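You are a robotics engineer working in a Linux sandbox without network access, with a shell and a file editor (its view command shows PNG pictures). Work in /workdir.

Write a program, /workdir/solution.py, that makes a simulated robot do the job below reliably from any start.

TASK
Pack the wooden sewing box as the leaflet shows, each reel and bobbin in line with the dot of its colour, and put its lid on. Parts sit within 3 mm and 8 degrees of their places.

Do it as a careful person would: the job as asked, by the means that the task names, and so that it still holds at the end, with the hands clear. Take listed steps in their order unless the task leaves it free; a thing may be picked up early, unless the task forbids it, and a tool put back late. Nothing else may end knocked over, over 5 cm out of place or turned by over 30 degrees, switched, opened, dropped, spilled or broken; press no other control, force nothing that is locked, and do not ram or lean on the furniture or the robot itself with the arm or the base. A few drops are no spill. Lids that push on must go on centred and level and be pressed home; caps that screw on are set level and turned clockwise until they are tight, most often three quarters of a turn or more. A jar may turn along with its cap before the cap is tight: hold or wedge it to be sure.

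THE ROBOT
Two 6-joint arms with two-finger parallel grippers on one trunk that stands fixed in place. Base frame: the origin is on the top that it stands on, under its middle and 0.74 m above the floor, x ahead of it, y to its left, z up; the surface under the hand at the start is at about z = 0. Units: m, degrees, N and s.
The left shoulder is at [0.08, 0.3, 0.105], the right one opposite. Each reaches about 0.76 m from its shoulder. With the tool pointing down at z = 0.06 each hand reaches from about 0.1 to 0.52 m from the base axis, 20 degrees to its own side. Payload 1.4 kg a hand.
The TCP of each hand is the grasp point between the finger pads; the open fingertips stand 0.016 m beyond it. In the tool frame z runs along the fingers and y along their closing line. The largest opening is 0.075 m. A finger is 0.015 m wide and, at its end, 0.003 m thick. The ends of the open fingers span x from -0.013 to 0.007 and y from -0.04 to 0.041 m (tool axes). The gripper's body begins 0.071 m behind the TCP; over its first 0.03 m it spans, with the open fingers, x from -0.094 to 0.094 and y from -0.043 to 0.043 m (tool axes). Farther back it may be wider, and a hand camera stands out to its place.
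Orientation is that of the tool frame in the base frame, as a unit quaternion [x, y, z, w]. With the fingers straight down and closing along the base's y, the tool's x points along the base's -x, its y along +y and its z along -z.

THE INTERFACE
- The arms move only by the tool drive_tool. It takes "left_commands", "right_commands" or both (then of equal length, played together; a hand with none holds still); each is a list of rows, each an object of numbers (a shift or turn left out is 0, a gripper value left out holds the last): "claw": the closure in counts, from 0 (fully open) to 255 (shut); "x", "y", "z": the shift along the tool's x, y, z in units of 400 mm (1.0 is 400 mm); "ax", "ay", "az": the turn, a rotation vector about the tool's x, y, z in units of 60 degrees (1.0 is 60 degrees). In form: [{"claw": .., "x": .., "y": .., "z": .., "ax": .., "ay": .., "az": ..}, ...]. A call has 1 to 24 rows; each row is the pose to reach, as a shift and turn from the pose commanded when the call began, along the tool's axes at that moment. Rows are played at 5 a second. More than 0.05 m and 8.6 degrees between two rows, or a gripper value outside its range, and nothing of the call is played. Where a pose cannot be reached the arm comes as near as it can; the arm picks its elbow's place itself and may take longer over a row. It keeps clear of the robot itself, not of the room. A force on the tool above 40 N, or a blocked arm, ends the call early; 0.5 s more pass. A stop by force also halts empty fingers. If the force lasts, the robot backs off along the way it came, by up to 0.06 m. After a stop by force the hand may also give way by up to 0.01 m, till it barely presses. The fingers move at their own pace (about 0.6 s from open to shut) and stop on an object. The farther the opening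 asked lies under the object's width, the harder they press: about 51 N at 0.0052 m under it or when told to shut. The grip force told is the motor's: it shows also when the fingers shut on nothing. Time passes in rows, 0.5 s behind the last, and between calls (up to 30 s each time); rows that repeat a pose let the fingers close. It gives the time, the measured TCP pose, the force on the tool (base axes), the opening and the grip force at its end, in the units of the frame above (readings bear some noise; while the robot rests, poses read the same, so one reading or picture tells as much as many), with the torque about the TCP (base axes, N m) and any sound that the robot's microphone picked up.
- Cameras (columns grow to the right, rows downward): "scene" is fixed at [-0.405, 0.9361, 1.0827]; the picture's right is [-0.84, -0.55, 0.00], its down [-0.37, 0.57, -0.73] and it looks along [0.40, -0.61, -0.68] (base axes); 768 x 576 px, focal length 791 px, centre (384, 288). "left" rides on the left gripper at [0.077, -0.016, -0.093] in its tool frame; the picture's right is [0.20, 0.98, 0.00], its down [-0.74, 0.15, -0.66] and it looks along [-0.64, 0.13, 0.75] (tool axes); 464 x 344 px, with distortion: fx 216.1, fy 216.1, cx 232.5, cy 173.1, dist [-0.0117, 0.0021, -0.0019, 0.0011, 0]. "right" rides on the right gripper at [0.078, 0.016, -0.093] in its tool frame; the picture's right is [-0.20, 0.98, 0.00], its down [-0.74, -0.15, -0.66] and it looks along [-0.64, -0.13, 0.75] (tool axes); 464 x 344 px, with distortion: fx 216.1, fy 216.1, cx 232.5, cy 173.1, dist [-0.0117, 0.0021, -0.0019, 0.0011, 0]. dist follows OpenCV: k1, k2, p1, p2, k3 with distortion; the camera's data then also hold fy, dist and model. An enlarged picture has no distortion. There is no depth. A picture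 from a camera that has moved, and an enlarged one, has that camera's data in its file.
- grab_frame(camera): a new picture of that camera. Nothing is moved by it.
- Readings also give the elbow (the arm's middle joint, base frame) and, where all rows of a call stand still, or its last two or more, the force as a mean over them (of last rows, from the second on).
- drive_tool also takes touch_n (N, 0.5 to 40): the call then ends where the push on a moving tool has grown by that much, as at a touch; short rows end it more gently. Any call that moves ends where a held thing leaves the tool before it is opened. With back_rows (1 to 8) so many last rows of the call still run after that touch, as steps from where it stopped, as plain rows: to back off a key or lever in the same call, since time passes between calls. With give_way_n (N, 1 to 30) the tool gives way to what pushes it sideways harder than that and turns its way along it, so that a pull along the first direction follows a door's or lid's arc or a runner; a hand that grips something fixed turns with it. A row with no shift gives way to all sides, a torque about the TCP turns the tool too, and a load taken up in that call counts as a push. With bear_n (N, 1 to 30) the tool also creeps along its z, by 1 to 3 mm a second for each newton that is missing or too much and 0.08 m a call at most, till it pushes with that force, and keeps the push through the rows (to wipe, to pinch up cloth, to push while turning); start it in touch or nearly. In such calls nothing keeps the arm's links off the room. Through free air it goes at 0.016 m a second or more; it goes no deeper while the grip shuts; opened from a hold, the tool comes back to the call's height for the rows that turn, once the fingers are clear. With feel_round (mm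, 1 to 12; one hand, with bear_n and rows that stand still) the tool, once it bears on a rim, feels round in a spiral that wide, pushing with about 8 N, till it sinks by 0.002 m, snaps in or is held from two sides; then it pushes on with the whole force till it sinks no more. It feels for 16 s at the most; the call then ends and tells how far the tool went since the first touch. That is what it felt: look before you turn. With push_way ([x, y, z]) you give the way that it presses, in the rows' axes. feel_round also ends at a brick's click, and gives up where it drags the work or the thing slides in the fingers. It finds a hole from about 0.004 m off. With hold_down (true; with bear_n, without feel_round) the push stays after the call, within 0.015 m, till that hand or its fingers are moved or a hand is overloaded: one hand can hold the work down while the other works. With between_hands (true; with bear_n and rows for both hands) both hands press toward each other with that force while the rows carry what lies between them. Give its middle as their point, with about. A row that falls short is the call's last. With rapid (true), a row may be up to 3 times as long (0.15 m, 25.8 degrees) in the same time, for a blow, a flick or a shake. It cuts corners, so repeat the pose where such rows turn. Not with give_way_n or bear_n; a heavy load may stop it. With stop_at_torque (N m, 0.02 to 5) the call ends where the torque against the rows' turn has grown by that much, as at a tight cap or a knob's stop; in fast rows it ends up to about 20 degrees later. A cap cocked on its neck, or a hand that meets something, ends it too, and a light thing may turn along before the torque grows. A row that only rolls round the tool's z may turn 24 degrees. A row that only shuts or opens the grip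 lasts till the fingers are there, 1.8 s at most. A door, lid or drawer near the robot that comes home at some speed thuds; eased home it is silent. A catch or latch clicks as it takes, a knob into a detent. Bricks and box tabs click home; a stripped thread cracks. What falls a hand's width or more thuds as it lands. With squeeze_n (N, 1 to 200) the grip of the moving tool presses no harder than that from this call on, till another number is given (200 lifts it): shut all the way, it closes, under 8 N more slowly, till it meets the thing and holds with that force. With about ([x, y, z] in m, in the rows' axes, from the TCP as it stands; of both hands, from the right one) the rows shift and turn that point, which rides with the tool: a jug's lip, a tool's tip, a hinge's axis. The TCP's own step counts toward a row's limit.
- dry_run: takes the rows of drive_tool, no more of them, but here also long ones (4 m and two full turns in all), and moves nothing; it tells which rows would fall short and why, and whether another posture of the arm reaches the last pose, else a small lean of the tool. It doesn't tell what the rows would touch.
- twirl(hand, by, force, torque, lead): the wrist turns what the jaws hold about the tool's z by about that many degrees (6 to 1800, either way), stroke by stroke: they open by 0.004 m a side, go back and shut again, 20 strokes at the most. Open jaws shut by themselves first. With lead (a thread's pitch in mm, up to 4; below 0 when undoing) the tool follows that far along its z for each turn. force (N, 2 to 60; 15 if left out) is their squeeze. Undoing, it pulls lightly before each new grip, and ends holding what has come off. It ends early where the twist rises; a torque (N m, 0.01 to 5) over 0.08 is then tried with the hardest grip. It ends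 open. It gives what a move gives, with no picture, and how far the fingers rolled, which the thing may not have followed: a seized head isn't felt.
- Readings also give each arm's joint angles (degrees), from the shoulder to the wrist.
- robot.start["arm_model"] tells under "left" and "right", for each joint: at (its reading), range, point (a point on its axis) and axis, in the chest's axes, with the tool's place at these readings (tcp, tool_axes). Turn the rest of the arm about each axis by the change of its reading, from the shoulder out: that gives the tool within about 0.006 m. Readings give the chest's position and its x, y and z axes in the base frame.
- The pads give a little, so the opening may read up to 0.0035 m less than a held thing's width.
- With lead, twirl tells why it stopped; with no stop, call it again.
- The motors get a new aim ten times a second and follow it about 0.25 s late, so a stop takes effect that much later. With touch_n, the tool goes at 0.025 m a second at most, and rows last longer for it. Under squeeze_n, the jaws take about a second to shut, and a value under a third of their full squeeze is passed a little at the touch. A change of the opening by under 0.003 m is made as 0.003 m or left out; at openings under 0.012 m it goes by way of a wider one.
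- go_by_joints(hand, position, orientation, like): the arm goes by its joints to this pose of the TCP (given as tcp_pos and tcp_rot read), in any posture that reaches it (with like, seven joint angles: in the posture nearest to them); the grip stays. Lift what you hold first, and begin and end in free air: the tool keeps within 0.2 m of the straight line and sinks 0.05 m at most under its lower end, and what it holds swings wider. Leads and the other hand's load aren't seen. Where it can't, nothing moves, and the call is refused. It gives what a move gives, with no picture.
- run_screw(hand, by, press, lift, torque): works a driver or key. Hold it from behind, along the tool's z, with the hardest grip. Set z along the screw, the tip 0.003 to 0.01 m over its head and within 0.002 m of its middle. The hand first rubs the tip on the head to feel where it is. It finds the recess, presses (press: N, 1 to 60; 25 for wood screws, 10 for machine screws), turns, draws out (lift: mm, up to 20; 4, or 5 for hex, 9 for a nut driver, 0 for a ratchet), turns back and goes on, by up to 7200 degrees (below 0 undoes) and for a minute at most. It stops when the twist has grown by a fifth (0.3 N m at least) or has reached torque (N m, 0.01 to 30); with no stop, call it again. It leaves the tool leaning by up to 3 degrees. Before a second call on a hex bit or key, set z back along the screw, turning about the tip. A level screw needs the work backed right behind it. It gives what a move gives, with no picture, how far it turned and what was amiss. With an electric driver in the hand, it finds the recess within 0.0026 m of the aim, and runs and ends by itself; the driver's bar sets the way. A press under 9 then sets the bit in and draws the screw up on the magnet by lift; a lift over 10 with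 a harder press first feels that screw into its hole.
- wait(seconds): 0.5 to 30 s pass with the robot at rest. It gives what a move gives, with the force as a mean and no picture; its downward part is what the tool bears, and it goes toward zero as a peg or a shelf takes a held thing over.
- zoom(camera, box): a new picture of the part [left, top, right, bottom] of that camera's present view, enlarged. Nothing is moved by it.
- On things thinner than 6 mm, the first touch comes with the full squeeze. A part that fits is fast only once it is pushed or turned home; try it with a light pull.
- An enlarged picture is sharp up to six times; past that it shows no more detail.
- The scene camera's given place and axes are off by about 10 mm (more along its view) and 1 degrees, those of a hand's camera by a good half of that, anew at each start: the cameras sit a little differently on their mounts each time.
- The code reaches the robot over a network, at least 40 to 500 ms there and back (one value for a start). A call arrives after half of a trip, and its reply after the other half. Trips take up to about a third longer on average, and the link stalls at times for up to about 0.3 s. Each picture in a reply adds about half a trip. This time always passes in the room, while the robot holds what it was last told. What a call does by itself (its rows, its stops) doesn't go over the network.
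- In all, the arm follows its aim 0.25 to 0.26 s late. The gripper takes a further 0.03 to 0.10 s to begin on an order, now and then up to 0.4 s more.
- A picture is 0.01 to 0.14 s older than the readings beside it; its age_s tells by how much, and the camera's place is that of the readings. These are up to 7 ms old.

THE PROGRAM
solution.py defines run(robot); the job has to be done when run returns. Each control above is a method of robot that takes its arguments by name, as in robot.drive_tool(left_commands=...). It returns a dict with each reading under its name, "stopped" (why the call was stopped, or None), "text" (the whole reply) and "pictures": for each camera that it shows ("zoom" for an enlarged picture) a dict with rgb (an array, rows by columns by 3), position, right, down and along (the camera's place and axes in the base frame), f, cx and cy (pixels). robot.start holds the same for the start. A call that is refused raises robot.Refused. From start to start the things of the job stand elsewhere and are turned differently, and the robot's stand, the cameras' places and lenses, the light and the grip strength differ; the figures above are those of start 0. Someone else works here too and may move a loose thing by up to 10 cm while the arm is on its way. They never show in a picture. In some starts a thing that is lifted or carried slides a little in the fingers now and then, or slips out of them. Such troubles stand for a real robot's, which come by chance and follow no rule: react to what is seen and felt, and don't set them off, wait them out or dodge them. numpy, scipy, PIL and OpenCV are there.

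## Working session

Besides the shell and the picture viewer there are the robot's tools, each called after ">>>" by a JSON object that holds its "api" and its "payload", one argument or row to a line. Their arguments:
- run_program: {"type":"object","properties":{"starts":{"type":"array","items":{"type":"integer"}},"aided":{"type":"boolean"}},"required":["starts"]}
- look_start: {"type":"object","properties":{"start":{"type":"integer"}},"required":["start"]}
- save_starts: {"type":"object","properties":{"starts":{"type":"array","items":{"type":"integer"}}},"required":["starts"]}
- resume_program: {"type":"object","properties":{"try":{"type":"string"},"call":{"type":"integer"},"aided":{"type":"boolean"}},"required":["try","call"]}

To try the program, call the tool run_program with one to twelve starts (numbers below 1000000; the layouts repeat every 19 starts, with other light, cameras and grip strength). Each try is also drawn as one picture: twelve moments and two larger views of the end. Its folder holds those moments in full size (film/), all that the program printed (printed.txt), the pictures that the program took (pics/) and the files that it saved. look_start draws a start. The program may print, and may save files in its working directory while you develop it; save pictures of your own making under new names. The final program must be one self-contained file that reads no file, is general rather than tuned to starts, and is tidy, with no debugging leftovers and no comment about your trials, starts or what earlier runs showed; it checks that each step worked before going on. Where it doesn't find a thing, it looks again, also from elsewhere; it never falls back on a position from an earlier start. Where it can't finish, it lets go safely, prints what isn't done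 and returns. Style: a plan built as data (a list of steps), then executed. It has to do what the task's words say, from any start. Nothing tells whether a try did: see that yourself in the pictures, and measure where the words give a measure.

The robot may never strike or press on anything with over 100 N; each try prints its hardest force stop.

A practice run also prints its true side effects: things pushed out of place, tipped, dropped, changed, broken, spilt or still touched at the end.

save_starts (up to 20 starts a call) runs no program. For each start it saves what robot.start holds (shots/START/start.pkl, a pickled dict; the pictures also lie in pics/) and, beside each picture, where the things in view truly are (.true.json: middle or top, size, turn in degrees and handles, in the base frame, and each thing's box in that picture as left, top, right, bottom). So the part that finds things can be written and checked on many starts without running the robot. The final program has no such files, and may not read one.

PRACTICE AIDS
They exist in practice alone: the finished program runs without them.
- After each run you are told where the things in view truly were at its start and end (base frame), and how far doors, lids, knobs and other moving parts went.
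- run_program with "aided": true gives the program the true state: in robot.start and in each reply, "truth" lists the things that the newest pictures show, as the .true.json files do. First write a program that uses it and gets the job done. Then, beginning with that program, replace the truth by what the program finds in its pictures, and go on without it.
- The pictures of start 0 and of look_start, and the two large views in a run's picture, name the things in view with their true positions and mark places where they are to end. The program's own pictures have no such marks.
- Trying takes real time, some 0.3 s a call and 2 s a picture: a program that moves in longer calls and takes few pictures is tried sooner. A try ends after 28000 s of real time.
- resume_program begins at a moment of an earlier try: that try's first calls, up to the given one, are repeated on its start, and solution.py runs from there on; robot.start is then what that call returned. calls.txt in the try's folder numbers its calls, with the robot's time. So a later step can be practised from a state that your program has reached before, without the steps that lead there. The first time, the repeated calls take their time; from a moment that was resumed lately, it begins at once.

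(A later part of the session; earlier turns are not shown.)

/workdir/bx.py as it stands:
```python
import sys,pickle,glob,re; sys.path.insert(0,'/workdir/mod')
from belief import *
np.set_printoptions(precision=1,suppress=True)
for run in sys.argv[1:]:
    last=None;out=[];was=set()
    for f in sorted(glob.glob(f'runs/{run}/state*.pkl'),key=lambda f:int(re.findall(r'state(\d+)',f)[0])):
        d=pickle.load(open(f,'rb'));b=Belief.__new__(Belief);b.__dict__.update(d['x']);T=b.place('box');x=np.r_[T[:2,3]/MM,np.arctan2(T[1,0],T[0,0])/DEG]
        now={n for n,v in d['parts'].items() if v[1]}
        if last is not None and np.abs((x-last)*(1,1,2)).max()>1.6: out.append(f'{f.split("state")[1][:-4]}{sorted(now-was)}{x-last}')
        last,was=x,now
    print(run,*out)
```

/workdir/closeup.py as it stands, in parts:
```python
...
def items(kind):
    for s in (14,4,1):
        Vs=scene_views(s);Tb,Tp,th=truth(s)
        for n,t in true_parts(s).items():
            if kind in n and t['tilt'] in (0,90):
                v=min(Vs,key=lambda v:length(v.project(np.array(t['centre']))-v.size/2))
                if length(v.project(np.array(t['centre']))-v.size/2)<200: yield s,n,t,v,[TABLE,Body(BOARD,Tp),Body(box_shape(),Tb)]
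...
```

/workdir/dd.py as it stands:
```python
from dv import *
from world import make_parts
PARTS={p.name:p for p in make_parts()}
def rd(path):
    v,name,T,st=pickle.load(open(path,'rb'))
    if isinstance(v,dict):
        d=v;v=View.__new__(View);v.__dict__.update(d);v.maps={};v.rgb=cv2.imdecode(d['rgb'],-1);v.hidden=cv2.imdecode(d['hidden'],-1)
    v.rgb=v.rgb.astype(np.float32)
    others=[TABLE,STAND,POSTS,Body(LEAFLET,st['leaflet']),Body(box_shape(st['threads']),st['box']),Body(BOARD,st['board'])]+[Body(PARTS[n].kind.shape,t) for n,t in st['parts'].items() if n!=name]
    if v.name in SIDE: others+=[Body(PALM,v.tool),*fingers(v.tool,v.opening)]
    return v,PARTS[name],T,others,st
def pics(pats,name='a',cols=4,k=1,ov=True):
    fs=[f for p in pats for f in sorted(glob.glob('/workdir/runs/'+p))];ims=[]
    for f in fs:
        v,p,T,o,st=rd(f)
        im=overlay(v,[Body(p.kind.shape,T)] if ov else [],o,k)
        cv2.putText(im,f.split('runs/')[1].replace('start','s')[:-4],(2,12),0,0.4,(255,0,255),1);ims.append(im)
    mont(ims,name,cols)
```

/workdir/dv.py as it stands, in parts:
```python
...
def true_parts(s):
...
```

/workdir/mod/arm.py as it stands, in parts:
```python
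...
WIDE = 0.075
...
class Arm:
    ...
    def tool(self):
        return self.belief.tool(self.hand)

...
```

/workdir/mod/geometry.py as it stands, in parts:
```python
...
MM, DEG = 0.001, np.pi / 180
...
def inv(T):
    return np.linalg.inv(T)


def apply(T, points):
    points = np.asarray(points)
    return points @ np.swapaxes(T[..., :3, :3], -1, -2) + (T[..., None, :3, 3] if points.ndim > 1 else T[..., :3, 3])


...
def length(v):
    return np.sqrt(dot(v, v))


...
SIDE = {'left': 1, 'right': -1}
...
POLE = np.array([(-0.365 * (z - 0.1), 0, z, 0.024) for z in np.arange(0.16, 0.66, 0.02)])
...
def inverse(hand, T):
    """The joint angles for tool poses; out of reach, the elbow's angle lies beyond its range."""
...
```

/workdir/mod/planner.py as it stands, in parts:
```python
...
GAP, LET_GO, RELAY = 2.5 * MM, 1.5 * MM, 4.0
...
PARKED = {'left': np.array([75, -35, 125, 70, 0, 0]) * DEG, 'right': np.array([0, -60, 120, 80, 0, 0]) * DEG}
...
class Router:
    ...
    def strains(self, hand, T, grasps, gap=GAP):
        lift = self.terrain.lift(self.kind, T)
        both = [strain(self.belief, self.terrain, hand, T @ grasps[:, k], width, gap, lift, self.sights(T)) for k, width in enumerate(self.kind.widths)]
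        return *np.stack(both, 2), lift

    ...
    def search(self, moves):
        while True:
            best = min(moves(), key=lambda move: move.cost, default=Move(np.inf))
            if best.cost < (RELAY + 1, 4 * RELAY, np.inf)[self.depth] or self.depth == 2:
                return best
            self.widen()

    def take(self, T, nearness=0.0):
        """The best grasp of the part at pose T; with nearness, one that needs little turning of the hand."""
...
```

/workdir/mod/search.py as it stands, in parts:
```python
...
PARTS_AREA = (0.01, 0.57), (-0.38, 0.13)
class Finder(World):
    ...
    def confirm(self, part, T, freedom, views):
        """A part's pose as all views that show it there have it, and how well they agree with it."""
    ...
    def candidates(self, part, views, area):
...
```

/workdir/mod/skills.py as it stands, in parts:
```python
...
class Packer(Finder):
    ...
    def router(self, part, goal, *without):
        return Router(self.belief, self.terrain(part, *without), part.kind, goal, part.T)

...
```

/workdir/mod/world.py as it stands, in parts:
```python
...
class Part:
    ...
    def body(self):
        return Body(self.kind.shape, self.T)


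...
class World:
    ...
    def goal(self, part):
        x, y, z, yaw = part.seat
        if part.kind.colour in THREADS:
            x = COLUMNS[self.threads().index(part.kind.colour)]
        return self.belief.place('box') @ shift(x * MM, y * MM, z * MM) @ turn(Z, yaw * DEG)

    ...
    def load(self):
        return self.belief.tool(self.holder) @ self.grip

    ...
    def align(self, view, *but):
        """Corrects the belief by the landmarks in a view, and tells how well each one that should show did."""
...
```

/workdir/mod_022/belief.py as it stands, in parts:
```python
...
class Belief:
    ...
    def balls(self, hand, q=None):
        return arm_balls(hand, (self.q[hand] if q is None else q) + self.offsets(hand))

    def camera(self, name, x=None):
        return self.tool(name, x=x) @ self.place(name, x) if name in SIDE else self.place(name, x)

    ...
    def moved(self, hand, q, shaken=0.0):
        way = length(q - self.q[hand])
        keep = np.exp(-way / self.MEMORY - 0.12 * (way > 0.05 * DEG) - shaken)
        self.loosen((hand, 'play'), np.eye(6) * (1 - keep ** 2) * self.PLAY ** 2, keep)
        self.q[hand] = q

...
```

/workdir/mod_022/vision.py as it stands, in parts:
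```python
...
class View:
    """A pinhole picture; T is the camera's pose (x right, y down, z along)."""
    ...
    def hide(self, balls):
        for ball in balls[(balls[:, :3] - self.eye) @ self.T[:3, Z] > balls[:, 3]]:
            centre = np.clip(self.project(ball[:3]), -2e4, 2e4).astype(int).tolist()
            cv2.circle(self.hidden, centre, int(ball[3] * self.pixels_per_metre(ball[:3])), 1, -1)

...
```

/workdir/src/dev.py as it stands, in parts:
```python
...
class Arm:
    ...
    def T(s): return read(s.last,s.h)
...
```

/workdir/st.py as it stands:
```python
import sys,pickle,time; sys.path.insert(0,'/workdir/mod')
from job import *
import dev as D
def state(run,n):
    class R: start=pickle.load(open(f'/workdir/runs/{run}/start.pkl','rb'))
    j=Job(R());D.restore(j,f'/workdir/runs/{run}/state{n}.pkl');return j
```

View /workdir/runs/028_start191/film.png

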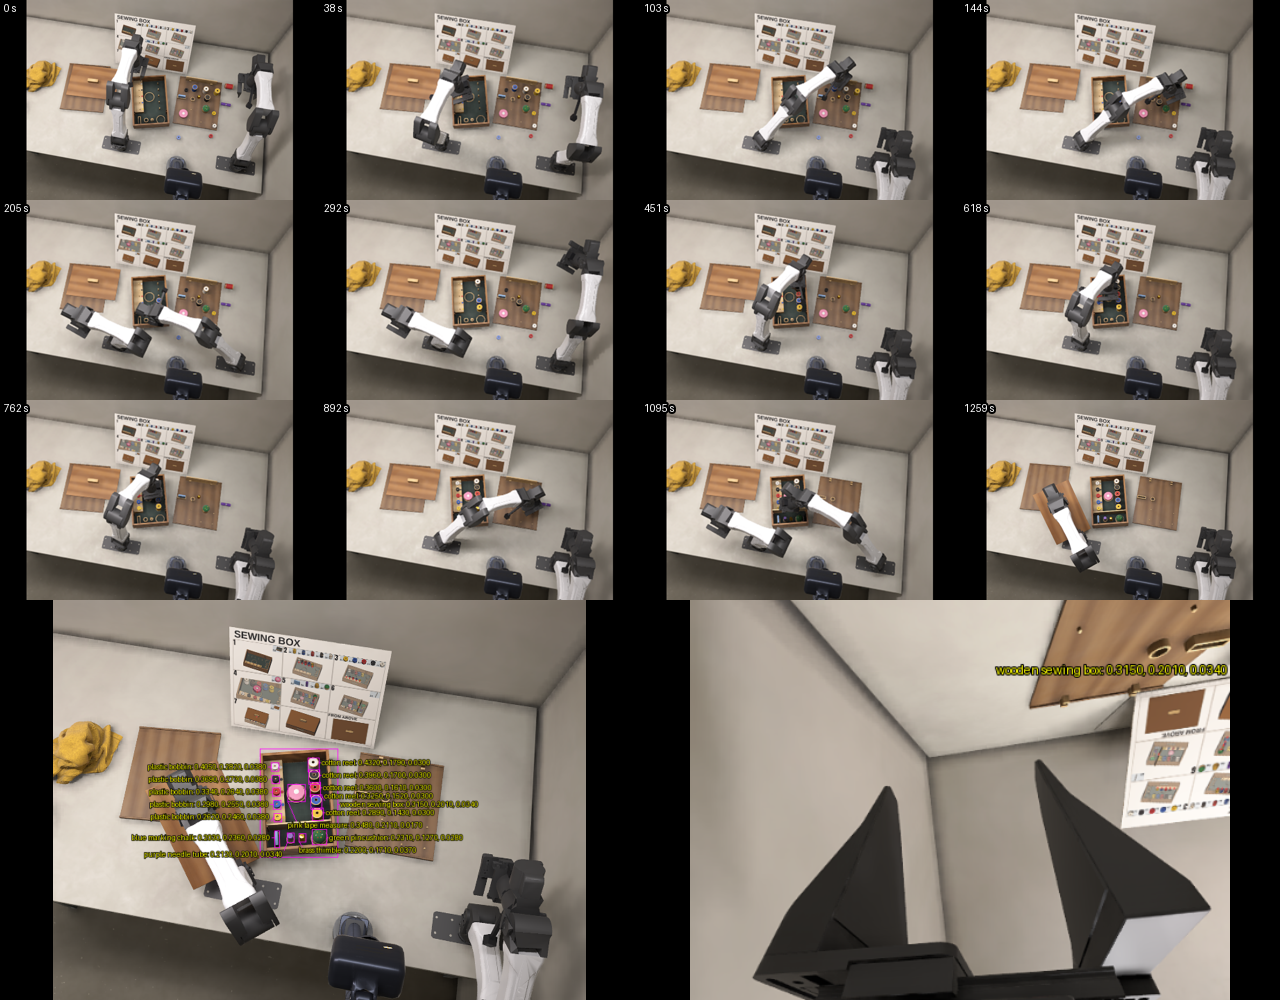

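```bash
cd /workdir; export OMP_NUM_THREADS=1; sed -n 352,364p runs/028_start191/dev.txt; python bx.py 028_start191 028_start192 028_start196 028_start198; ls runs/028_start191/d07* runs/028_start198/d07[4-9]*; python - <<'E'
from dd import *
pics(['028_start191/d07[1-7]*_load_lid.pkl'],cols=3,k=1)
E
```

```text
  hover [0. 0. 0.] [-0.3 -0.8 -0.3] 3.6
  in 1.0 lag 4.5 [-1.  -0.7 -0.2] 5.9 [1.  0.7 3.8]
    box 0.80    0.78/0.61 0.84/0.94 seen 0.44 load SLID [7.1 0.3 1.1] [-1.  -1.9 -0.7] 
  BLOCKED [ 1.4 -0.6  0.2] rest -3.5 felt [-1.  -0.7 -0.2] 0.1
  hover [0. 0. 0.] [-0.9  0.9 -0.4] 2.4
  hover [0. 0. 0.] [-0.5 -0.7  0.1] 3.0
  in 1.0 lag 3.9 [-2.6 -1.3 -0.1] 5.6 [-0.1 -0.9  2.7]
    box 0.82    0.78/0.61 0.80/0.76 seen 0.47 load SLID [-3.5  0.2  5.3] [ -0.4 -12.1  -0.5] 
  BLOCKED [-9.6 -1.9 -0.3] rest -21.0 felt [-2.6 -1.3 -0.1] 0.4
TROUBLE the left arm cannot reach 770
  landmark box 0.78
  landmark board 0.86
lid 777 1238 2992
028_start191 375['red bobbin'][1.  1.9 0.7] 484['tape measure'][2.1 1.8 0. ]
028_start192 283['black bobbin'][ 4.7 -0.3  0.8] 430['blue bobbin'][ 3.  -0.9  1. ] 459['tape measure'][ 2.8  0.4 -0.3] 620['needle tube'][-0.6  3.8 -0.4]
028_start196 399['red bobbin'][-3.  -0.7  0.8]
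028_start198 81['red reel'][-1.8  1.8  0.3] 805['lid'][ 3.   1.6 -0.4]
runs/028_start191/d0702_seat_divider.pkl
runs/028_start191/d0707_all_white_reel.pkl
runs/028_start191/d0712_all_yellow_reel.pkl
runs/028_start191/d0717_study_lid.pkl
runs/028_start191/d0724_load_lid.pkl
runs/028_start191/d0728_load_lid.pkl
runs/028_start191/d0730_load_lid.pkl
runs/028_start191/d0735_load_lid.pkl
runs/028_start191/d0741_load_lid.pkl
runs/028_start191/d0747_load_lid.pkl
runs/028_start191/d0753_load_lid.pkl
runs/028_start191/d0758_load_lid.pkl
runs/028_start191/d0764_load_lid.pkl
runs/028_start191/d0769_load_lid.pkl
runs/028_start198/d0741_seat_divider.pkl
runs/028_start198/d0746_all_white_reel.pkl
runs/028_start198/d0753_study_lid.pkl
runs/028_start198/d0760_load_lid.pkl
runs/028_start198/d0766_nobox_lid.pkl
runs/028_start198/d0782_load_lid.pkl
runs/028_start198/d0784_load_lid.pkl
runs/028_start198/d0789_load_lid.pkl
```

View /workdir/v/a.png

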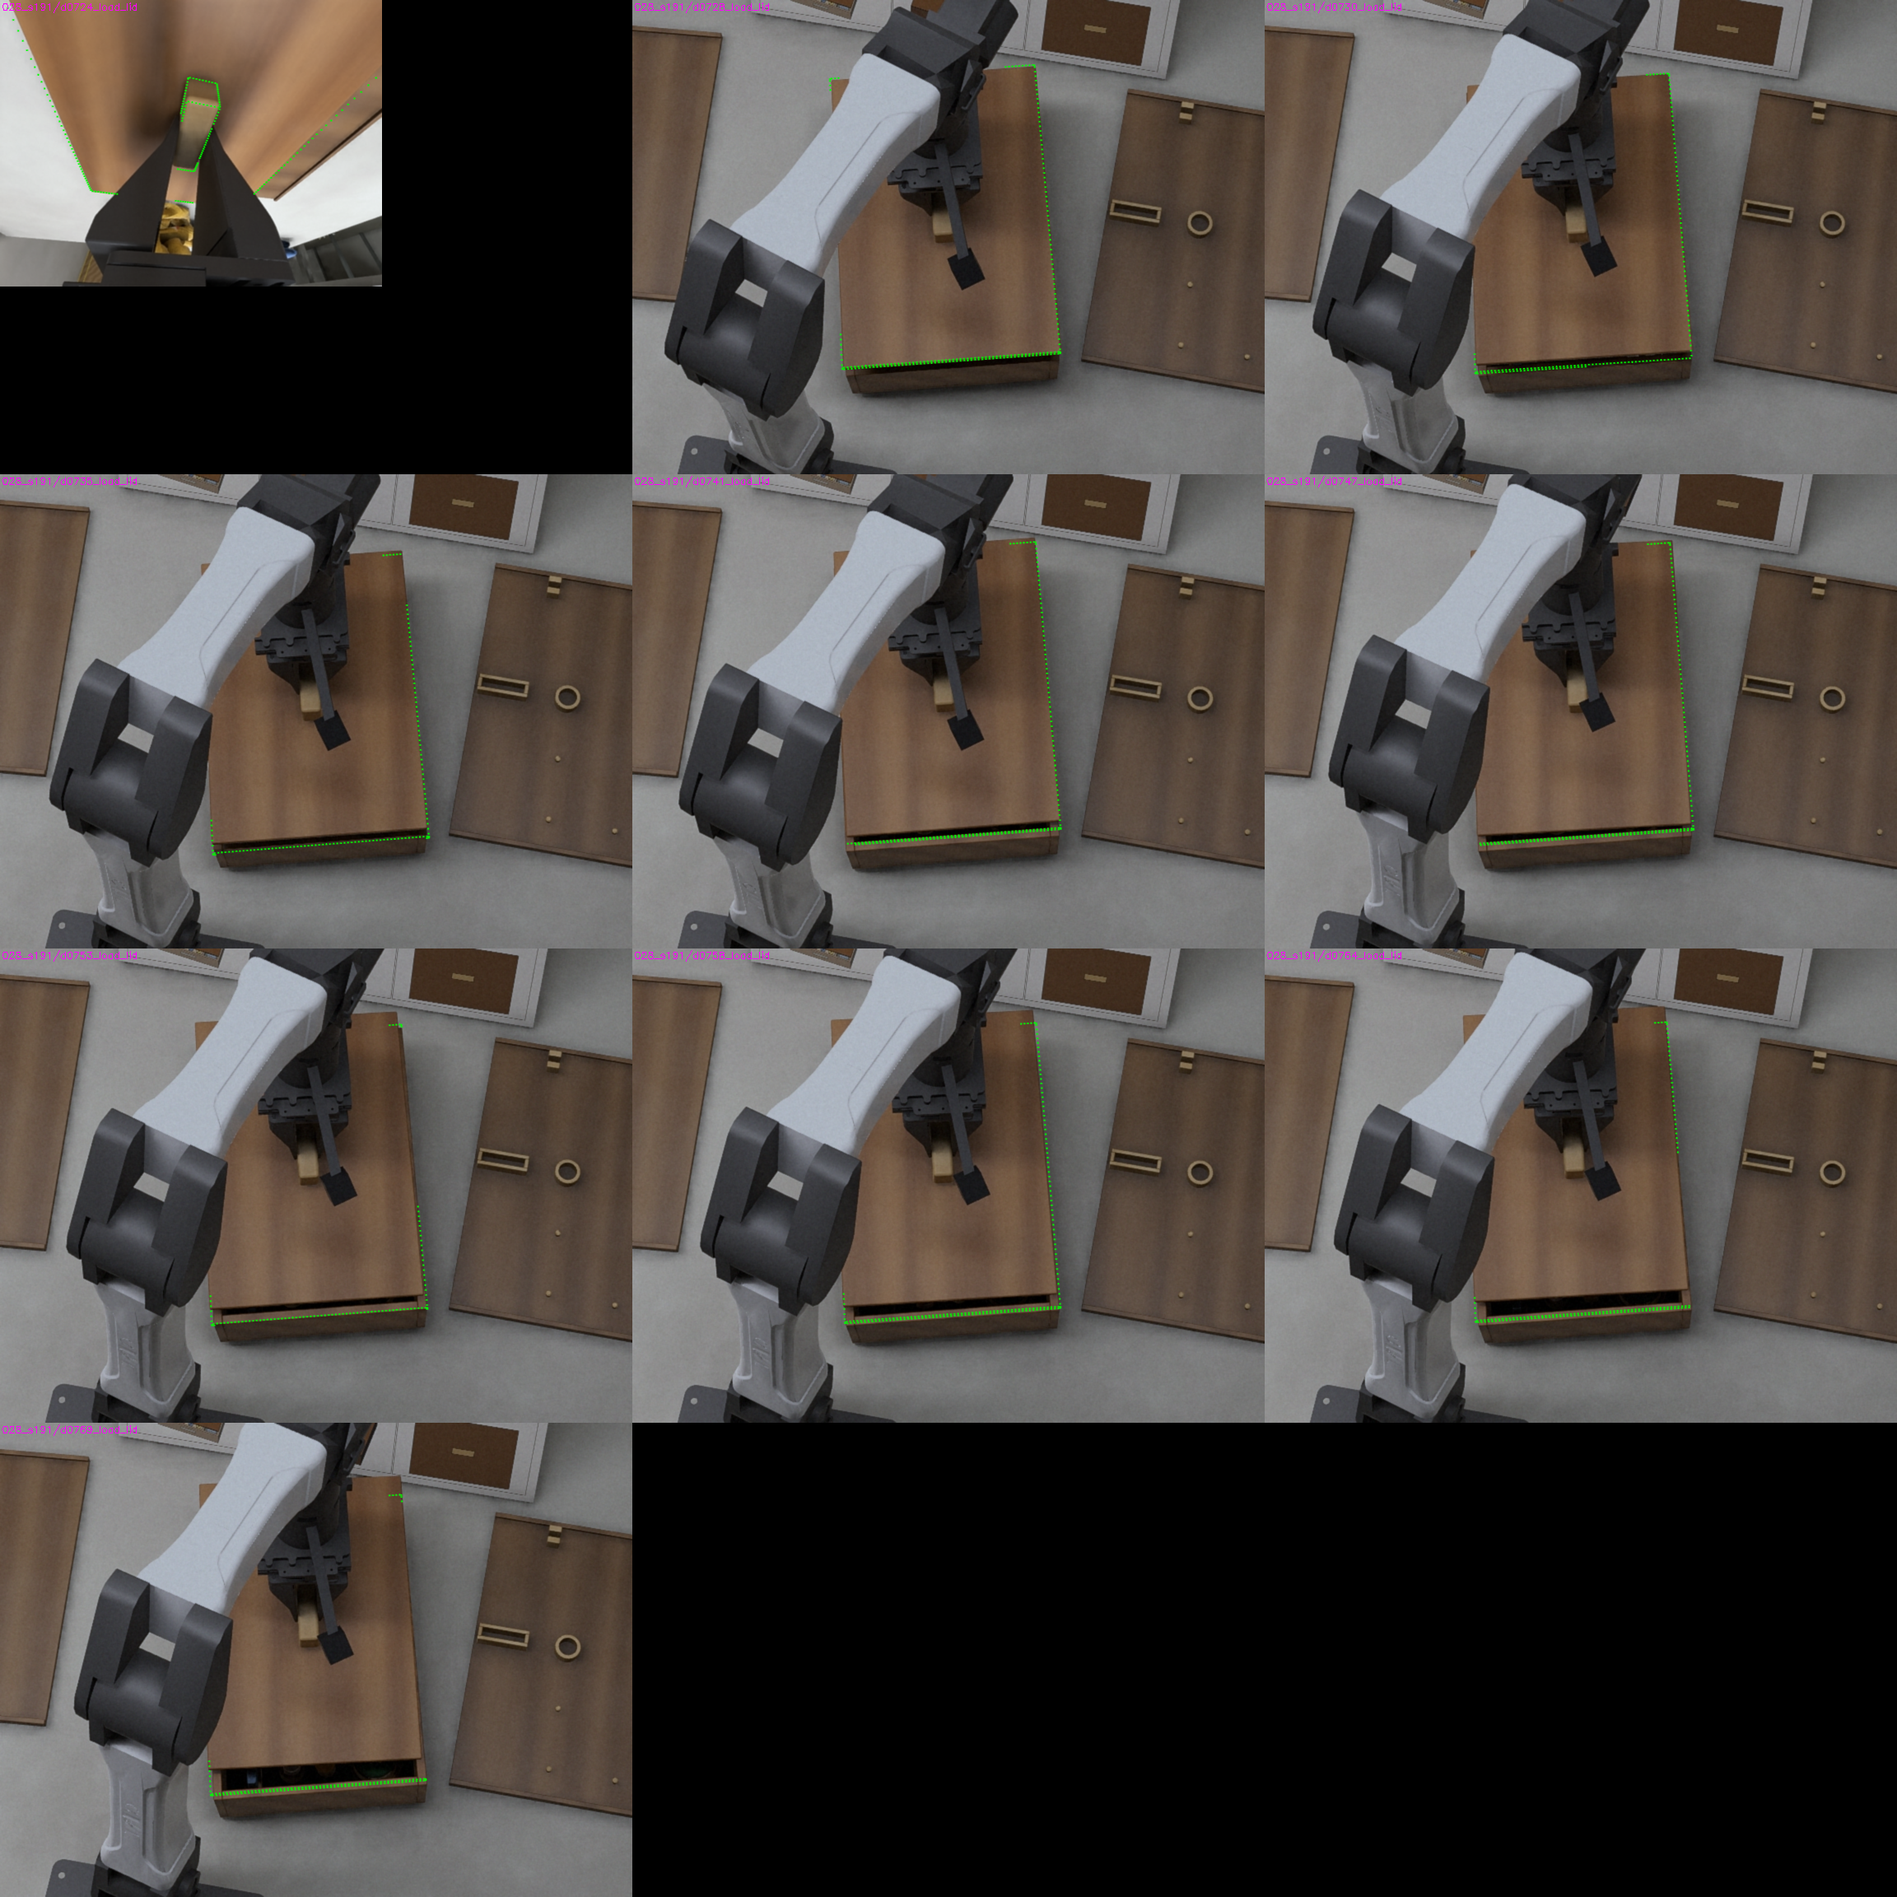

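```bash
cd /workdir; export OMP_NUM_THREADS=1; ls runs/028_start196/state4* runs/028_start198/state7*; python - <<'E'
from st import *
j=state('028_start196',458)
for n,p in j.parts.items():
    if not p.packed: print(n,p.body.centre/MM,p.T[2,:3])
print('wall',j.wall)
p=j.parts['yellow bobbin']
r=j.router(p,j.goal(p));print(r.take(p.T).cost,{h:r.onward[h].min() for h in SIDE})
for h in SIDE:
  for gap in (GAP,LET_GO):
    c,room,lift=r.strains(h,p.T,p.kind.grasps,gap);print(h,gap,c.min(),room.max(),lift)
t=j.parts['thimble']
r=j.router(t,None);print(r.take(t.T).cost,{h:r.onward[h].min() for h in SIDE},len(r.stops))
for h in SIDE:
  for gap in (GAP,LET_GO):
    c,room,lift=r.strains(h,t.T,t.kind.grasps,gap);print(h,gap,c.min(),room.max(),lift)
print(j.belief.shunned)
import pickle
f=open('runs/028_start198/log.pkl','rb');L=[]
while True:
    try:L.append(pickle.load(f))
    except EOFError:break
for n,a,o in L:
    if 760<=n<=781:
        k=[x for x in a if 'commands' in x][0]
        print(n,k[:1],len(a[k]),o['left_tcp_pos'],o['left_contact_force'],o['left_joint angles'])
E
grep -n -i 'thimble' runs/028_start196/dev.txt | head -5; ls runs/028_start198/film
```

```text
runs/028_start196/state423.pkl
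runs/028_start196/state458.pkl
runs/028_start198/state741.pkl
runs/028_start198/state746.pkl
lid [332.3 449.   24.1] [0. 0. 1.]
tape measure [145.4 -42.4   9.5] [0. 0. 1.]
pincushion [ 352.7 -208.    25.8] [0. 0. 1.]
needle tube [ 344.9 -138.1   31.6] [-0.  0.  1.]
divider [ 485.9 -174.    29.6] [ 0. -0.  1.]
chalk [374.1 -78.9  25.7] [-0. -0.  1.]
thimble [ 311.5 -262.4   15.3] [-1.  0. -0.]
yellow bobbin [ 310.7 -263.4   12.5] [0. 0. 1.]
wall -0.4657308735698427
inf {'left': np.float64(0.4101567848772389), 'right': np.float64(0.6448579083906437)}
left 0.0025 inf 0.0 0.030000000000000002
left 0.0015 inf 0.0 0.030000000000000002
right 0.0025 inf 0.0 0.030000000000000002
right 0.0015 inf 0.0 0.030000000000000002
inf {'left': np.float64(inf), 'right': np.float64(inf)} 0
left 0.0025 inf 0.0 0.030117907804411554
left 0.0015 inf 0.0 0.030117907804411554
right 0.0025 inf 0.0 0.030117907804411554
right 0.0015 inf 0.0 0.030117907804411554
{'left': [], 'right': [(array([ 1.6,  0.7,  1.7,  0.8, -1. , -1.5]), 20)]}
762 r 2 [0.3297, 0.6187, 0.0629] [-0.1, 0.0, -2.4] [-46.2, 35.1, 0.0, 72.1, 66.3, 89.3, -39.0]
764 l 23 [0.3366, 0.2352, 0.1187] [-0.4, -0.3, -1.2] [19.5, 2.3, 0.0, 103.1, 71.8, 86.3, -74.2]
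765 l 7 [0.3408, 0.2346, 0.1201] [0.1, -0.6, -1.4] [19.4, 2.7, 0.0, 102.3, 71.8, 86.3, -74.3]
767 l 1 [0.3408, 0.2346, 0.1201] [-0.4, 0.0, -1.4] [19.4, 2.7, 0.0, 102.3, 71.8, 86.3, -74.3]
768 l 2 [0.3397, 0.236, 0.1186] [-1.2, -0.4, -2.7] [19.0, 3.4, 0.0, 101.9, 72.5, 86.0, -74.5]
770 l 20 [0.2699, 0.5383, 0.1881] [-1.5, -1.4, -3.6] [-46.0, 0.4, 0.0, 90.0, 68.1, 89.1, -22.9]
771 l 19 [0.11, 0.4898, 0.1596] [2.2, 9.2, 4.0] [-75.0, -34.6, 0.0, 123.0, 61.4, 90.3, -0.1]
772 l 4 [0.1126, 0.4948, 0.1589] [0.4, 0.5, -2.8] [-74.7, -33.9, 0.0, 123.0, 60.2, 90.3, 0.3]
773 l 3 [0.1105, 0.4908, 0.1743] [1.1, 0.0, -2.4] [-74.8, -32.1, 0.0, 118.0, 65.2, 90.6, 0.5]
774 l 1 [0.1105, 0.4908, 0.1743] [0.7, -0.2, -3.5] [-74.7, -32.1, 0.0, 118.0, 65.2, 90.7, 0.5]
778 r 2 [0.1105, 0.4908, 0.1743] [-0.3, -0.9, -2.3] [-74.7, -32.1, 0.0, 118.0, 65.2, 90.7, 0.5]
780 l 16 [0.3406, 0.2354, 0.1218] [-0.4, -0.3, 0.8] [9.8, 1.0, 0.0, 103.2, 74.3, 99.4, 95.7]
781 l 7 [0.3403, 0.2347, 0.1197] [0.2, 0.1, 1.0] [10.0, 1.2, 0.0, 103.5, 74.0, 99.7, 96.0]
187:  blocker thimble
192:  blocker thimble
197:  blocker thimble
202:  blocker thimble
207:  blocker thimble
00_0s.png
01_35s.png
02_96s.png
03_144s.png
04_202s.png
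05_286s.png
06_443s.png
07_610s.png
08_750s.png
09_878s.png
10_1084s.png
11_1203s.png
```

View /workdir/runs/028_start196/film.png

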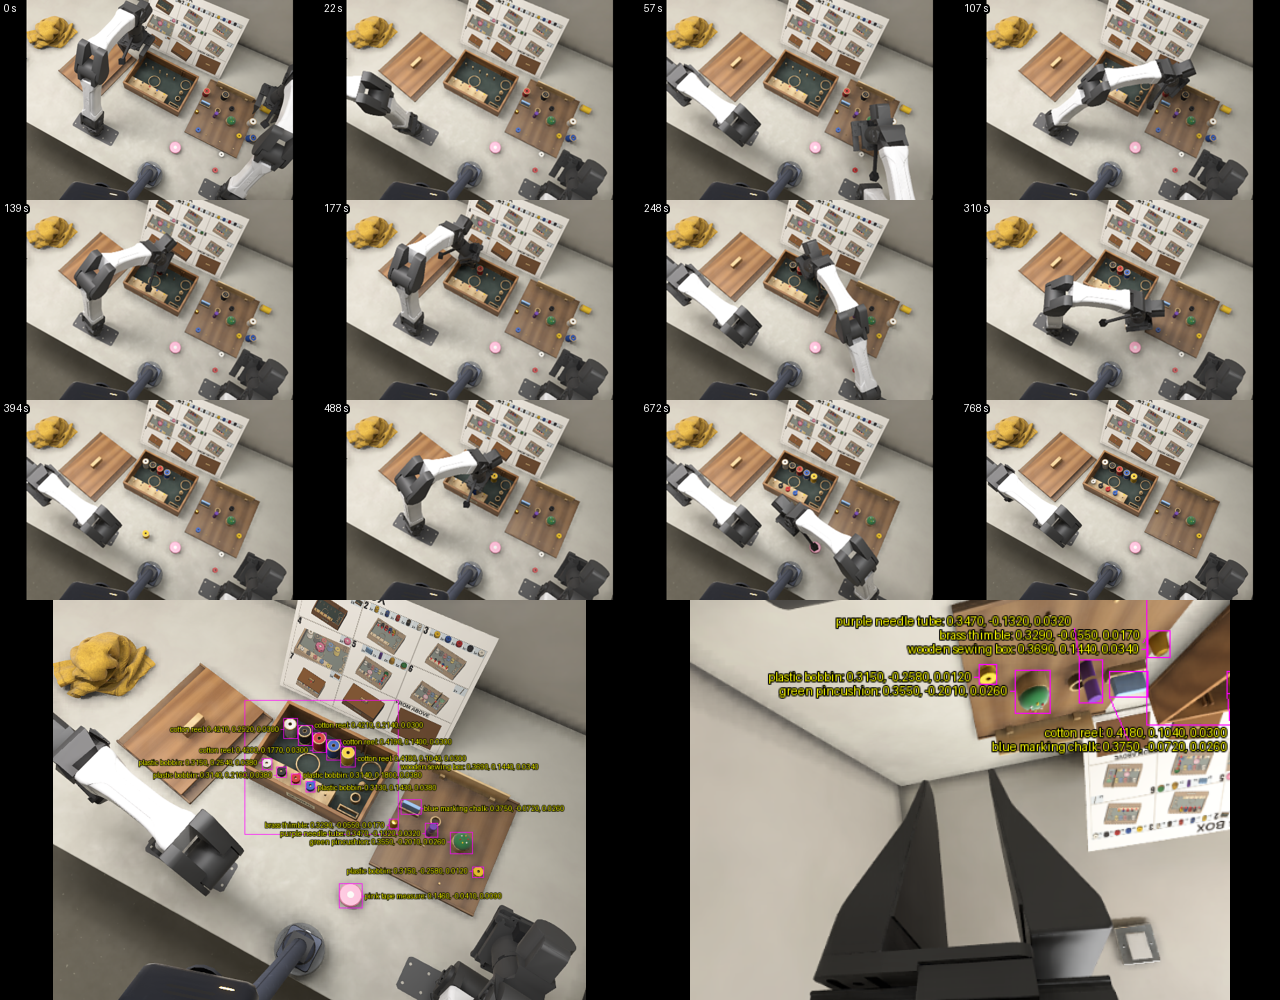

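```bash
cd /workdir; export OMP_NUM_THREADS=1; ls runs/028_start196/pics | grep png | head -24 | tr '\n' ' '; sed -n 1,52p runs/028_start196/calls.txt | grep -E 'zoom|grab' | tr '\n' ';'; cat runs/028_start196/pics/0*_zoom.json | head -c 700; sed -n '/^def blobs/,/^def [a-z_]*(/p' mod/vision.py; sed -n '/^class Patch/,$p' mod/vision.py | head -120
```

```text
000_left.png 000_right.png 000_scene.png 008_zoom.png 009_zoom.png 011_scene.png 014_zoom.png 015_zoom.png 016_zoom.png 020_zoom.png 028_left.png 034_left.png 035_zoom.png 038_zoom.png 044_left.png 050_right.png 056_right.png 060_right.png 068_left.png 069_zoom.png 076_zoom.png 084_left.png 085_zoom.png 087_left.png 7 12.9 s zoom;8 14.1 s zoom;9 15.3 s grab_frame;12 18.4 s zoom;13 19.3 s zoom;14 20.2 s zoom;17 23.5 s zoom;23 33.2 s grab_frame;28 38.2 s grab_frame;29 38.5 s zoom;32 41.0 s zoom;37 46.3 s grab_frame;42 54.3 s grab_frame;47 58.7 s grab_frame;50 62.3 s grab_frame;{"position": [0.0883, 0.3459, 0.2022], "right": [-0.996, 0.0649, -0.0605], "down": [-0.0212, 0.4889, 0.8721], "along": [0.0861, 0.8699, -0.4856], "f": 361.7, "cx": 277.7, "cy": 121.4, "age_s": 0.023}{"position": [0.0333, -0.2839, 0.2196], "right": [0.1619, 0.9789, 0.1244], "down": [0.1476, -0.1487, 0.9778], "along": [0.9757, -0.14, -0.1686], "f": 367.7, "cx": 191.9, "cy": 115.7, "age_s": 0.028}{"position": [-0.051, -0.0659, 1.0927], "right": [0.4625, -0.8866, 0.0], "down": [-0.8326, -0.4344, -0.3435], "along": [0.3046, 0.1589, -0.9391], "f": 1218.9, "cx": 423.9, "cy": 329.6, "age_s": 0.021}{"position": [-0.051, -0.0659, 1.0927], "right": [0.4625, -0.8866, 0.0], "down": [-0.8326, -0.4344, -0.def blobs(view, colour, radius, height, area, known, wooden, most):
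    """Places where a patch of a colour, about so wide and so high, is not explained by the known bodies.
    Off the wooden bodies, white only tells by its shadows and its bore."""
    image = view.likeness(colour).copy()
    if colour == 'white':
        fine, value = max(0.8, 0.8 * MM * view.pixels_per_metre(np.r_[np.mean(area, 1), 0])), np.log(view.hsv[2] + 0.1)
        detail = np.abs(cv2.GaussianBlur(value, (0, 0), fine) - cv2.GaussianBlur(value, (0, 0), 2.5 * fine))
        image = np.where(view.covered(wooden, -2), image, np.clip(detail / 0.04 - 0.2, 0, 1) * ~view.covered([*wooden, *known], 3 * fine))
    image[view.covered(known, 1)] = 0
    step = 1.5 * MM
    image, shown, points = view.rectified(image, area, height, step)
    image = cv2.GaussianBlur(image * shown, (0, 0), 0.6 * radius / step) - cv2.GaussianBlur(image * shown, (0, 0), 1.6 * radius / step)
    peaks = (image > 0.08) & shown & (image >= cv2.dilate(image, np.ones((int(1.5 * radius / step) * 2 + 1,) * 2)))
    return points[peaks][np.argsort(-image[peaks])[:most]]


def rectangles(view, half, height, area, most):
class Patch:
    """Points on a body, with the paints that they should show, and points round it that should not show its colour.
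    seen is the share of the body that nothing hides."""

    def __init__(self, view, body, others, colour):
        n, reach = 27, 1.3 * body.shape.radius * view.pixels_per_metre(body.centre)
        uv = view.project(body.centre) + np.dstack(np.meshgrid(*[np.linspace(-reach, reach, n)] * 2)).reshape(-1, 2)
        rays, far = view.rays(uv), length(body.centre - view.eye)
        depth, who, paint, _ = cast(view.eye, rays, [body])
        behind, _, backdrop, _ = cast(view.eye, rays, others)
        on, shown = who == 0, view.shows(uv, 1)
        near = cv2.dilate(on.reshape(n, n).astype(np.uint8), cv2.getStructuringElement(cv2.MORPH_ELLIPSE, (5, 5))).ravel() > 0
        inside = on & shown & (depth < behind + 4 * MM)
        alike = np.isin(backdrop, [PAINTS.index(p) for p in (colour, *ALIKE.get(colour, ()))])
        around = near & ~on & shown & (behind > far - body.shape.radius) & ~alike
        self.view, self.body, self.seen = view, body, inside.sum() / max(on.sum(), 1)
        points, telling = view.eye + rays * np.where(on, depth, far)[:, None], np.where(alike & (paint == PAINTS.index(colour)), 0.03, 1.0)
        groups = [(PAINTS[p], inside & (paint == p)) for p in np.unique(paint[inside]) if PAINTS[p] in LOOKS]
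        weights = np.array([np.sqrt(telling[group].sum()) * (1.6 if name == 'bore' else 1) for name, group in groups])
        self.groups = [(name, points[group], w / max(weights.sum(), 6)) for (name, group), w in zip(groups, weights)]
        if around.any():
            self.groups.append((colour, points[around], -0.8 * around.sum() / (near & ~on).sum()))

    def score(self, twists, stage=None):
        M, total = twist(twists, self.body.centre), np.zeros(len(twists))
        for paint, P, weight in self.groups:
            total += weight * sample(self.view.likeness(paint), self.view.project(apply(M, P[::1 + len(P) // 60]))).mean(1)
        return total

    def search(self, cov, stages=4):
        d = best_twist(self.score, cov, [cov * 0.16 * 0.38 ** k for k in range(stages - 1)], 60 * stages, 25 * stages)
        return twist(d, self.body.centre) @ self.body.T, self.score(d[None])[0]


class Sighting:
    """Where a view shows a body near a guessed pose: by its edges and, if they are in doubt, by its colours first."""

    def __init__(self, view, body, others, colour, cov):
        self.quality, T = -1.0, body.T
        for attempt in range(3):
            start = Body(body.shape, Patch(view, body, others, colour).search(cov)[0] if attempt == 1 else T)
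            fit = Fit(view, [start], others, start.centre, cov * (1, 0.5, 0.25)[attempt])
            found = Body(body.shape, fit.motion @ start.T)
            patch = Patch(view, found, others, colour)
            match = patch.score(np.zeros((1, 6)))[0]
            quality = (match + fit.score) / 2 * min(1, 0.4 + 1.2 * patch.seen)
            if attempt == 0 or fit.score + 0.3 * match > self.score + 0.3 * self.match + 0.02:
                self.T = T = found.T
                self.cov, self.score, self.match, self.seen, self.quality = fit.cov, fit.score, match, patch.seen, quality
            if self.score > 0.8:
                break


def blobs(view, colour, radius, height, area, known, wooden, most):
    """Places where a patch of a colour, about so wide and so high, is not explained by the known bodies.
    Off the wooden bodies, white only tells by its shadows and its bore."""
    image = view.likeness(colour).copy()
    if colour == 'white':
        fine, value = max(0.8, 0.8 * MM * view.pixels_per_metre(np.r_[np.mean(area, 1), 0])), np.log(view.hsv[2] + 0.1)
        detail = np.abs(cv2.GaussianBlur(value, (0, 0), fine) - cv2.GaussianBlur(value, (0, 0), 2.5 * fine))
        image = np.where(view.covered(wooden, -2), image, np.clip(detail / 0.04 - 0.2, 0, 1) * ~view.covered([*wooden, *known], 3 * fine))
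    image[view.covered(known, 1)] = 0
    step = 1.5 * MM
    image, shown, points = view.rectified(image, area, height, step)
    image = cv2.GaussianBlur(image * shown, (0, 0), 0.6 * radius / step) - cv2.GaussianBlur(image * shown, (0, 0), 1.6 * radius / step)
    peaks = (image > 0.08) & shown & (image >= cv2.dilate(image, np.ones((int(1.5 * radius / step) * 2 + 1,) * 2)))
    return points[peaks][np.argsort(-image[peaks])[:most]]


def rectangles(view, half, height, area, most):
    """The likeliest poses of a wooden rectangle with these half sides that lies level at this height."""
    step = 2.5 * MM
    blur = max(0.5, 0.4 * step * view.pixels_per_metre(np.r_[np.mean(area, 1), 0]))
    image, shown, points = view.rectified(cv2.GaussianBlur(np.dstack([view.rgb, view.likeness('lid')]), (0, 0), blur), area, height, step)
    wood = cv2.dilate(image[..., 3], np.ones((3, 3))) * cv2.erode(shown.astype(np.uint8), np.ones((3, 3)))
    gradient = np.stack([cv2.Sobel(np.log(image[..., :3] + 20), -1, *order) / 8 for order in ((0, 1), (1, 0))], -1)
    gradient = np.take_along_axis(gradient, length(gradient).argmax(2)[..., None, None], 2)[:, :, 0]
    gradient = (gradient * (wood / (length(gradient) + 0.04))[..., None]).astype(np.float32)
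    n, middle, found = int(np.hypot(*shown.shape)), np.array(shown.shape) / 2, []
    a, b = np.round(np.array(half) / step).astype(int)
    for yaw in np.arange(0, 180, 2.5) * DEG:
        R = turn(Z, yaw)[:2, :2]
        back = np.c_[R, middle - R @ (n / 2, n / 2)]
        along, across = np.moveaxis(np.abs(cv2.warpAffine(gradient, back[::-1][:, [1, 0, 2]], (n, n), flags=cv2.WARP_INVERSE_MAP | cv2.INTER_LINEAR)
                                           @ R.astype(np.float32)), 2, 0)
        ends, sides = cv2.blur(np.maximum(along - 2 * across, 0), (2 * b + 1, 2)), cv2.blur(np.maximum(across - 2 * along, 0), (2, 2 * a + 1))
        total = sum(np.roll(np.sqrt(np.abs(line) + 0.02), k * s, axis) for line, k, axis in ((ends, a, 0), (sides, b, 1)) for s in (-1, 1))
        for _ in range(3):
            i, j = np.unravel_index(total.argmax(), total.shape)
            found.append((total[i, j], points[0, 0, :2] + back @ (i - 0.5, j - 0.5, 1) * step, yaw))
            total[max(i - 6, 0):i + 7, max(j - 6, 0):j + 7] = 0
    kept = []
    for _, place, yaw in sorted(found, key=lambda f: -f[0]):
        if all(length(place - p) > 0.015 or abs(np.sin(yaw - w)) > 0.12 for p, w in kept):
            kept.append((place, yaw))
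    return [shift(*place) @ turn(Z, yaw) for place, yaw in kept[:most]]
```

```bash
cd /workdir; export OMP_NUM_THREADS=1; cat > resurvey.py <<'E'
from st import *
import glob,json,re,os
from dv import load,true_parts
def survey(run):
    n=min(int(re.findall(r'state(\d+)',f)[0]) for f in glob.glob(f'/workdir/runs/{run}/state*.pkl'))
    j=state(run,n)
    calls=[l.split() for l in open(f'/workdir/runs/{run}/calls.txt') if re.search('zoom|grab',l)]
    fs=sorted(f[:-4] for f in glob.glob(f'/workdir/runs/{run}/pics/*.png') if not os.path.basename(f).startswith('000'))
    fs=[f for f,c in zip(fs,calls) if int(c[0])<=n]
    k=max(i for i,f in enumerate(fs[:16]) if f.endswith('zoom') and fs[i-1].endswith('zoom') and i<len(fs)-1 and fs[i+1].endswith(('left','right')))
    views=[]
    for f in fs[k-1:k+5]:
        p=load(f);name=f.split('_')[-1];name='scene' if name=='zoom' else name
        v=View(name,p,j.gain[name]);j.belief.q=dict(PARKED)
        if name in SIDE:
            j.belief.moved(name,inverse(name,v.T@inv(j.belief.origin[name])));v.tool,v.opening=j.belief.tool(name),WIDE
        v.T=j.belief.camera(name)
        for h in set(SIDE)-{name}: v.hide(j.belief.balls(h)[1:])
        v.hide(POLE);j.align(v);views.append(v)
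    return j,views
def errors(j,s):
    TP=true_parts(s%19);out=[]
    for n,t in TP.items():
        p=j.parts[n]
        if n=='lid':continue
        if p.T is None: out.append(n+' none')
        elif length(p.body.centre-t['centre'])>0.016: out.append(f'{n} off {length(p.body.centre-t["centre"])*1000:.0f}')
    return out
if __name__=='__main__':
    j,views=survey(sys.argv[1])
    for n in ('thimble','yellow bobbin'): j.parts[n].T=None
    for n in ('thimble','yellow bobbin'):
        p=j.parts[n]
        for T,fr in j.candidates(p,views,PARTS_AREA):
            T,q=j.confirm(p,T,fr,views);print(n,apply(T,p.kind.shape.centre)/MM,T[2,:3],f'{q:.2f}')
E
python resurvey.py 028_start196; python - <<'E'
from resurvey import *
for r in sorted(glob.glob('runs/02[2-8]_*')):
    r=r.split('/')[1]
    try:
        n=min(int(re.findall(r'state(\d+)',f)[0]) for f in glob.glob(f'/workdir/runs/{r}/state*.pkl'))
        j=state(r,n);print(r,n,errors(j,int(r.split('start')[1])))
    except Exception as e: print(r,'-',type(e).__name__)
E
```

```text
thimble [ 306.791 -262.191   15.259] [-1.    -0.001  0.006] 0.60
thimble [ 309.194 -264.537   17.516] [0.212 0.48  0.851] 0.51
thimble [328.532 -60.24   16.727] [0.015 0.006 1.   ] 0.65
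thimble [331.349 -64.727  13.841] [-1.   -0.01  0.  ] 0.55
thimble [328.601 -60.092  16.273] [ 0.002 -0.015  1.   ] 0.63
thimble [ 314.059 -264.752   17.039] [-0.003 -0.003  1.   ] 0.38
thimble [ 307.861 -260.496   14.85 ] [-1.     0.003 -0.008] 0.58
thimble [328.482 -60.68   16.986] [-0.004  0.003  1.   ] 0.67
thimble [325.887 -54.957  14.795] [-1.    -0.006 -0.002] 0.54
thimble [328.188 -62.693  18.975] [ 0.017 -0.004  1.   ] 0.59
thimble [ 310.497 -259.753   17.131] [-0.002 -0.006  1.   ] 0.39
thimble [ 308.334 -259.565   15.302] [-1.    -0.     0.003] 0.61
thimble [ 309.361 -262.997   17.337] [-0.581 -0.166  0.797] 0.53
thimble [328.44  -60.936  17.192] [ 0.003 -0.001  1.   ] 0.66
thimble [327.712 -60.469  14.853] [-1.    -0.002  0.   ] 0.35
thimble [328.71  -59.387  16.052] [ 0.023 -0.001  1.   ] 0.58
thimble [ 309.073 -264.955   17.3  ] [-0.004  0.001  1.   ] 0.41
thimble [ 310.112 -262.648   14.646] [-1.     0.003  0.009] 0.62
thimble [ 308.659 -263.879   19.573] [-0.413  0.327  0.85 ] 0.55
thimble [328.565 -60.187  16.465] [ 0.001 -0.     1.   ] 0.67
thimble [330.2   -59.169  15.129] [-1.    -0.003  0.003] 0.51
thimble [328.439 -60.099  17.125] [0.164 0.226 0.96 ] 0.57
thimble [328.556 -60.075  16.486] [-0.003  0.008  1.   ] 0.67
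thimble [324.441 -65.235  14.68 ] [-1.     0.003  0.003] 0.41
thimble [328.121 -68.544  18.427] [-0.632  0.223  0.743] 0.28
thimble [ 377.432 -132.699   15.186] [-1.    -0.002  0.003] 0.07
thimble [ 311.845 -260.912   17.269] [ 0.001 -0.001  1.   ] 0.38
thimble [ 310.05  -259.895   14.677] [-1.    -0.008 -0.015] 0.64
thimble [ 307.567 -262.125   22.306] [-0.089 -0.117  0.989] 0.43
yellow bobbin [ 310.863 -263.217   12.295] [ 0.009 -0.007  1.   ] 0.70
yellow bobbin [ 309.101 -266.843   16.563] [-1.  0. -0.] 0.46
yellow bobbin [ 310.66  -262.835   13.155] [0.005 0.022 1.   ] 0.65
yellow bobbin [328.501 -60.633  16.622] [-1.    -0.006 -0.006] 0.45
yellow bobbin [327.48  -60.002  14.285] [-0.288  0.003  0.958] 0.46
yellow bobbin [ 310.968 -263.338   11.946] [ 0.008 -0.002  1.   ] 0.70
yellow bobbin [ 305.405 -264.455   16.083] [-1.    -0.006 -0.007] 0.45
yellow bobbin [ 310.748 -262.942   12.899] [0.006 0.024 1.   ] 0.65
yellow bobbin [326.    -59.212  16.085] [-1.    -0.004 -0.   ] 0.47
yellow bobbin [327.227 -60.132  15.89 ] [-0.318  0.076  0.945] 0.45
yellow bobbin [ 310.875 -263.184   12.32 ] [ 0.012 -0.004  1.   ] 0.70
yellow bobbin [ 311.213 -262.547   16.842] [-1.    -0.008 -0.005] 0.38
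yellow bobbin [ 309.391 -259.851   16.976] [-0.78   0.071  0.621] 0.40
yellow bobbin [328.433 -60.     16.025] [-1.    -0.003 -0.008] 0.40
yellow bobbin [ 310.84  -263.193   12.328] [ 0.005 -0.007  1.   ] 0.69
yellow bobbin [ 309.131 -264.571   16.234] [-1.     0.002  0.001] 0.44
yellow bobbin [ 310.784 -263.761   14.167] [-0.232  0.356  0.905] 0.54
yellow bobbin [328.832 -59.178  10.107] [-1.     0.011  0.003] 0.47
yellow bobbin [335.032 -50.129  10.448] [-0.825 -0.197  0.529] 0.41
yellow bobbin [ 310.947 -263.3     12.036] [ 0.007 -0.005  1.   ] 0.69
yellow bobbin [ 309.495 -260.301   17.366] [-0.901  0.077  0.426] 0.38
022_start0 78 []
022_start12 50 []
022_start3 47 []
022_start7 78 []
023_start3 849 ['white reel off 441', 'white bobbin off 538', 'black reel off 470', 'black bobbin off 281', 'red reel off 240', 'red bobbin off 474', 'blue reel off 265', 'blue bobbin off 250', 'yellow reel off 293', 'yellow bobbin off 238', 'tape measure off 392', 'thimble off 75', 'chalk off 114']
024_start12 50 []
024_start17 48 []
024_start4 47 []
024_start8 40 []
025_start1 45 []
025_start17 49 []
025_start2 - ValueError
025_start4 45 []
025_start5 55 []
025_start6 55 []
025_start8 47 []
025_start9 51 []
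026_start5 - ValueError
027_start10 45 []
027_start2 48 ['white bobbin off 333']
027_start4 43 []
027_start8 47 []
028_start191 41 []
028_start192 53 []
028_start196 50 ['thimble off 208']
028_start198 49 []
```

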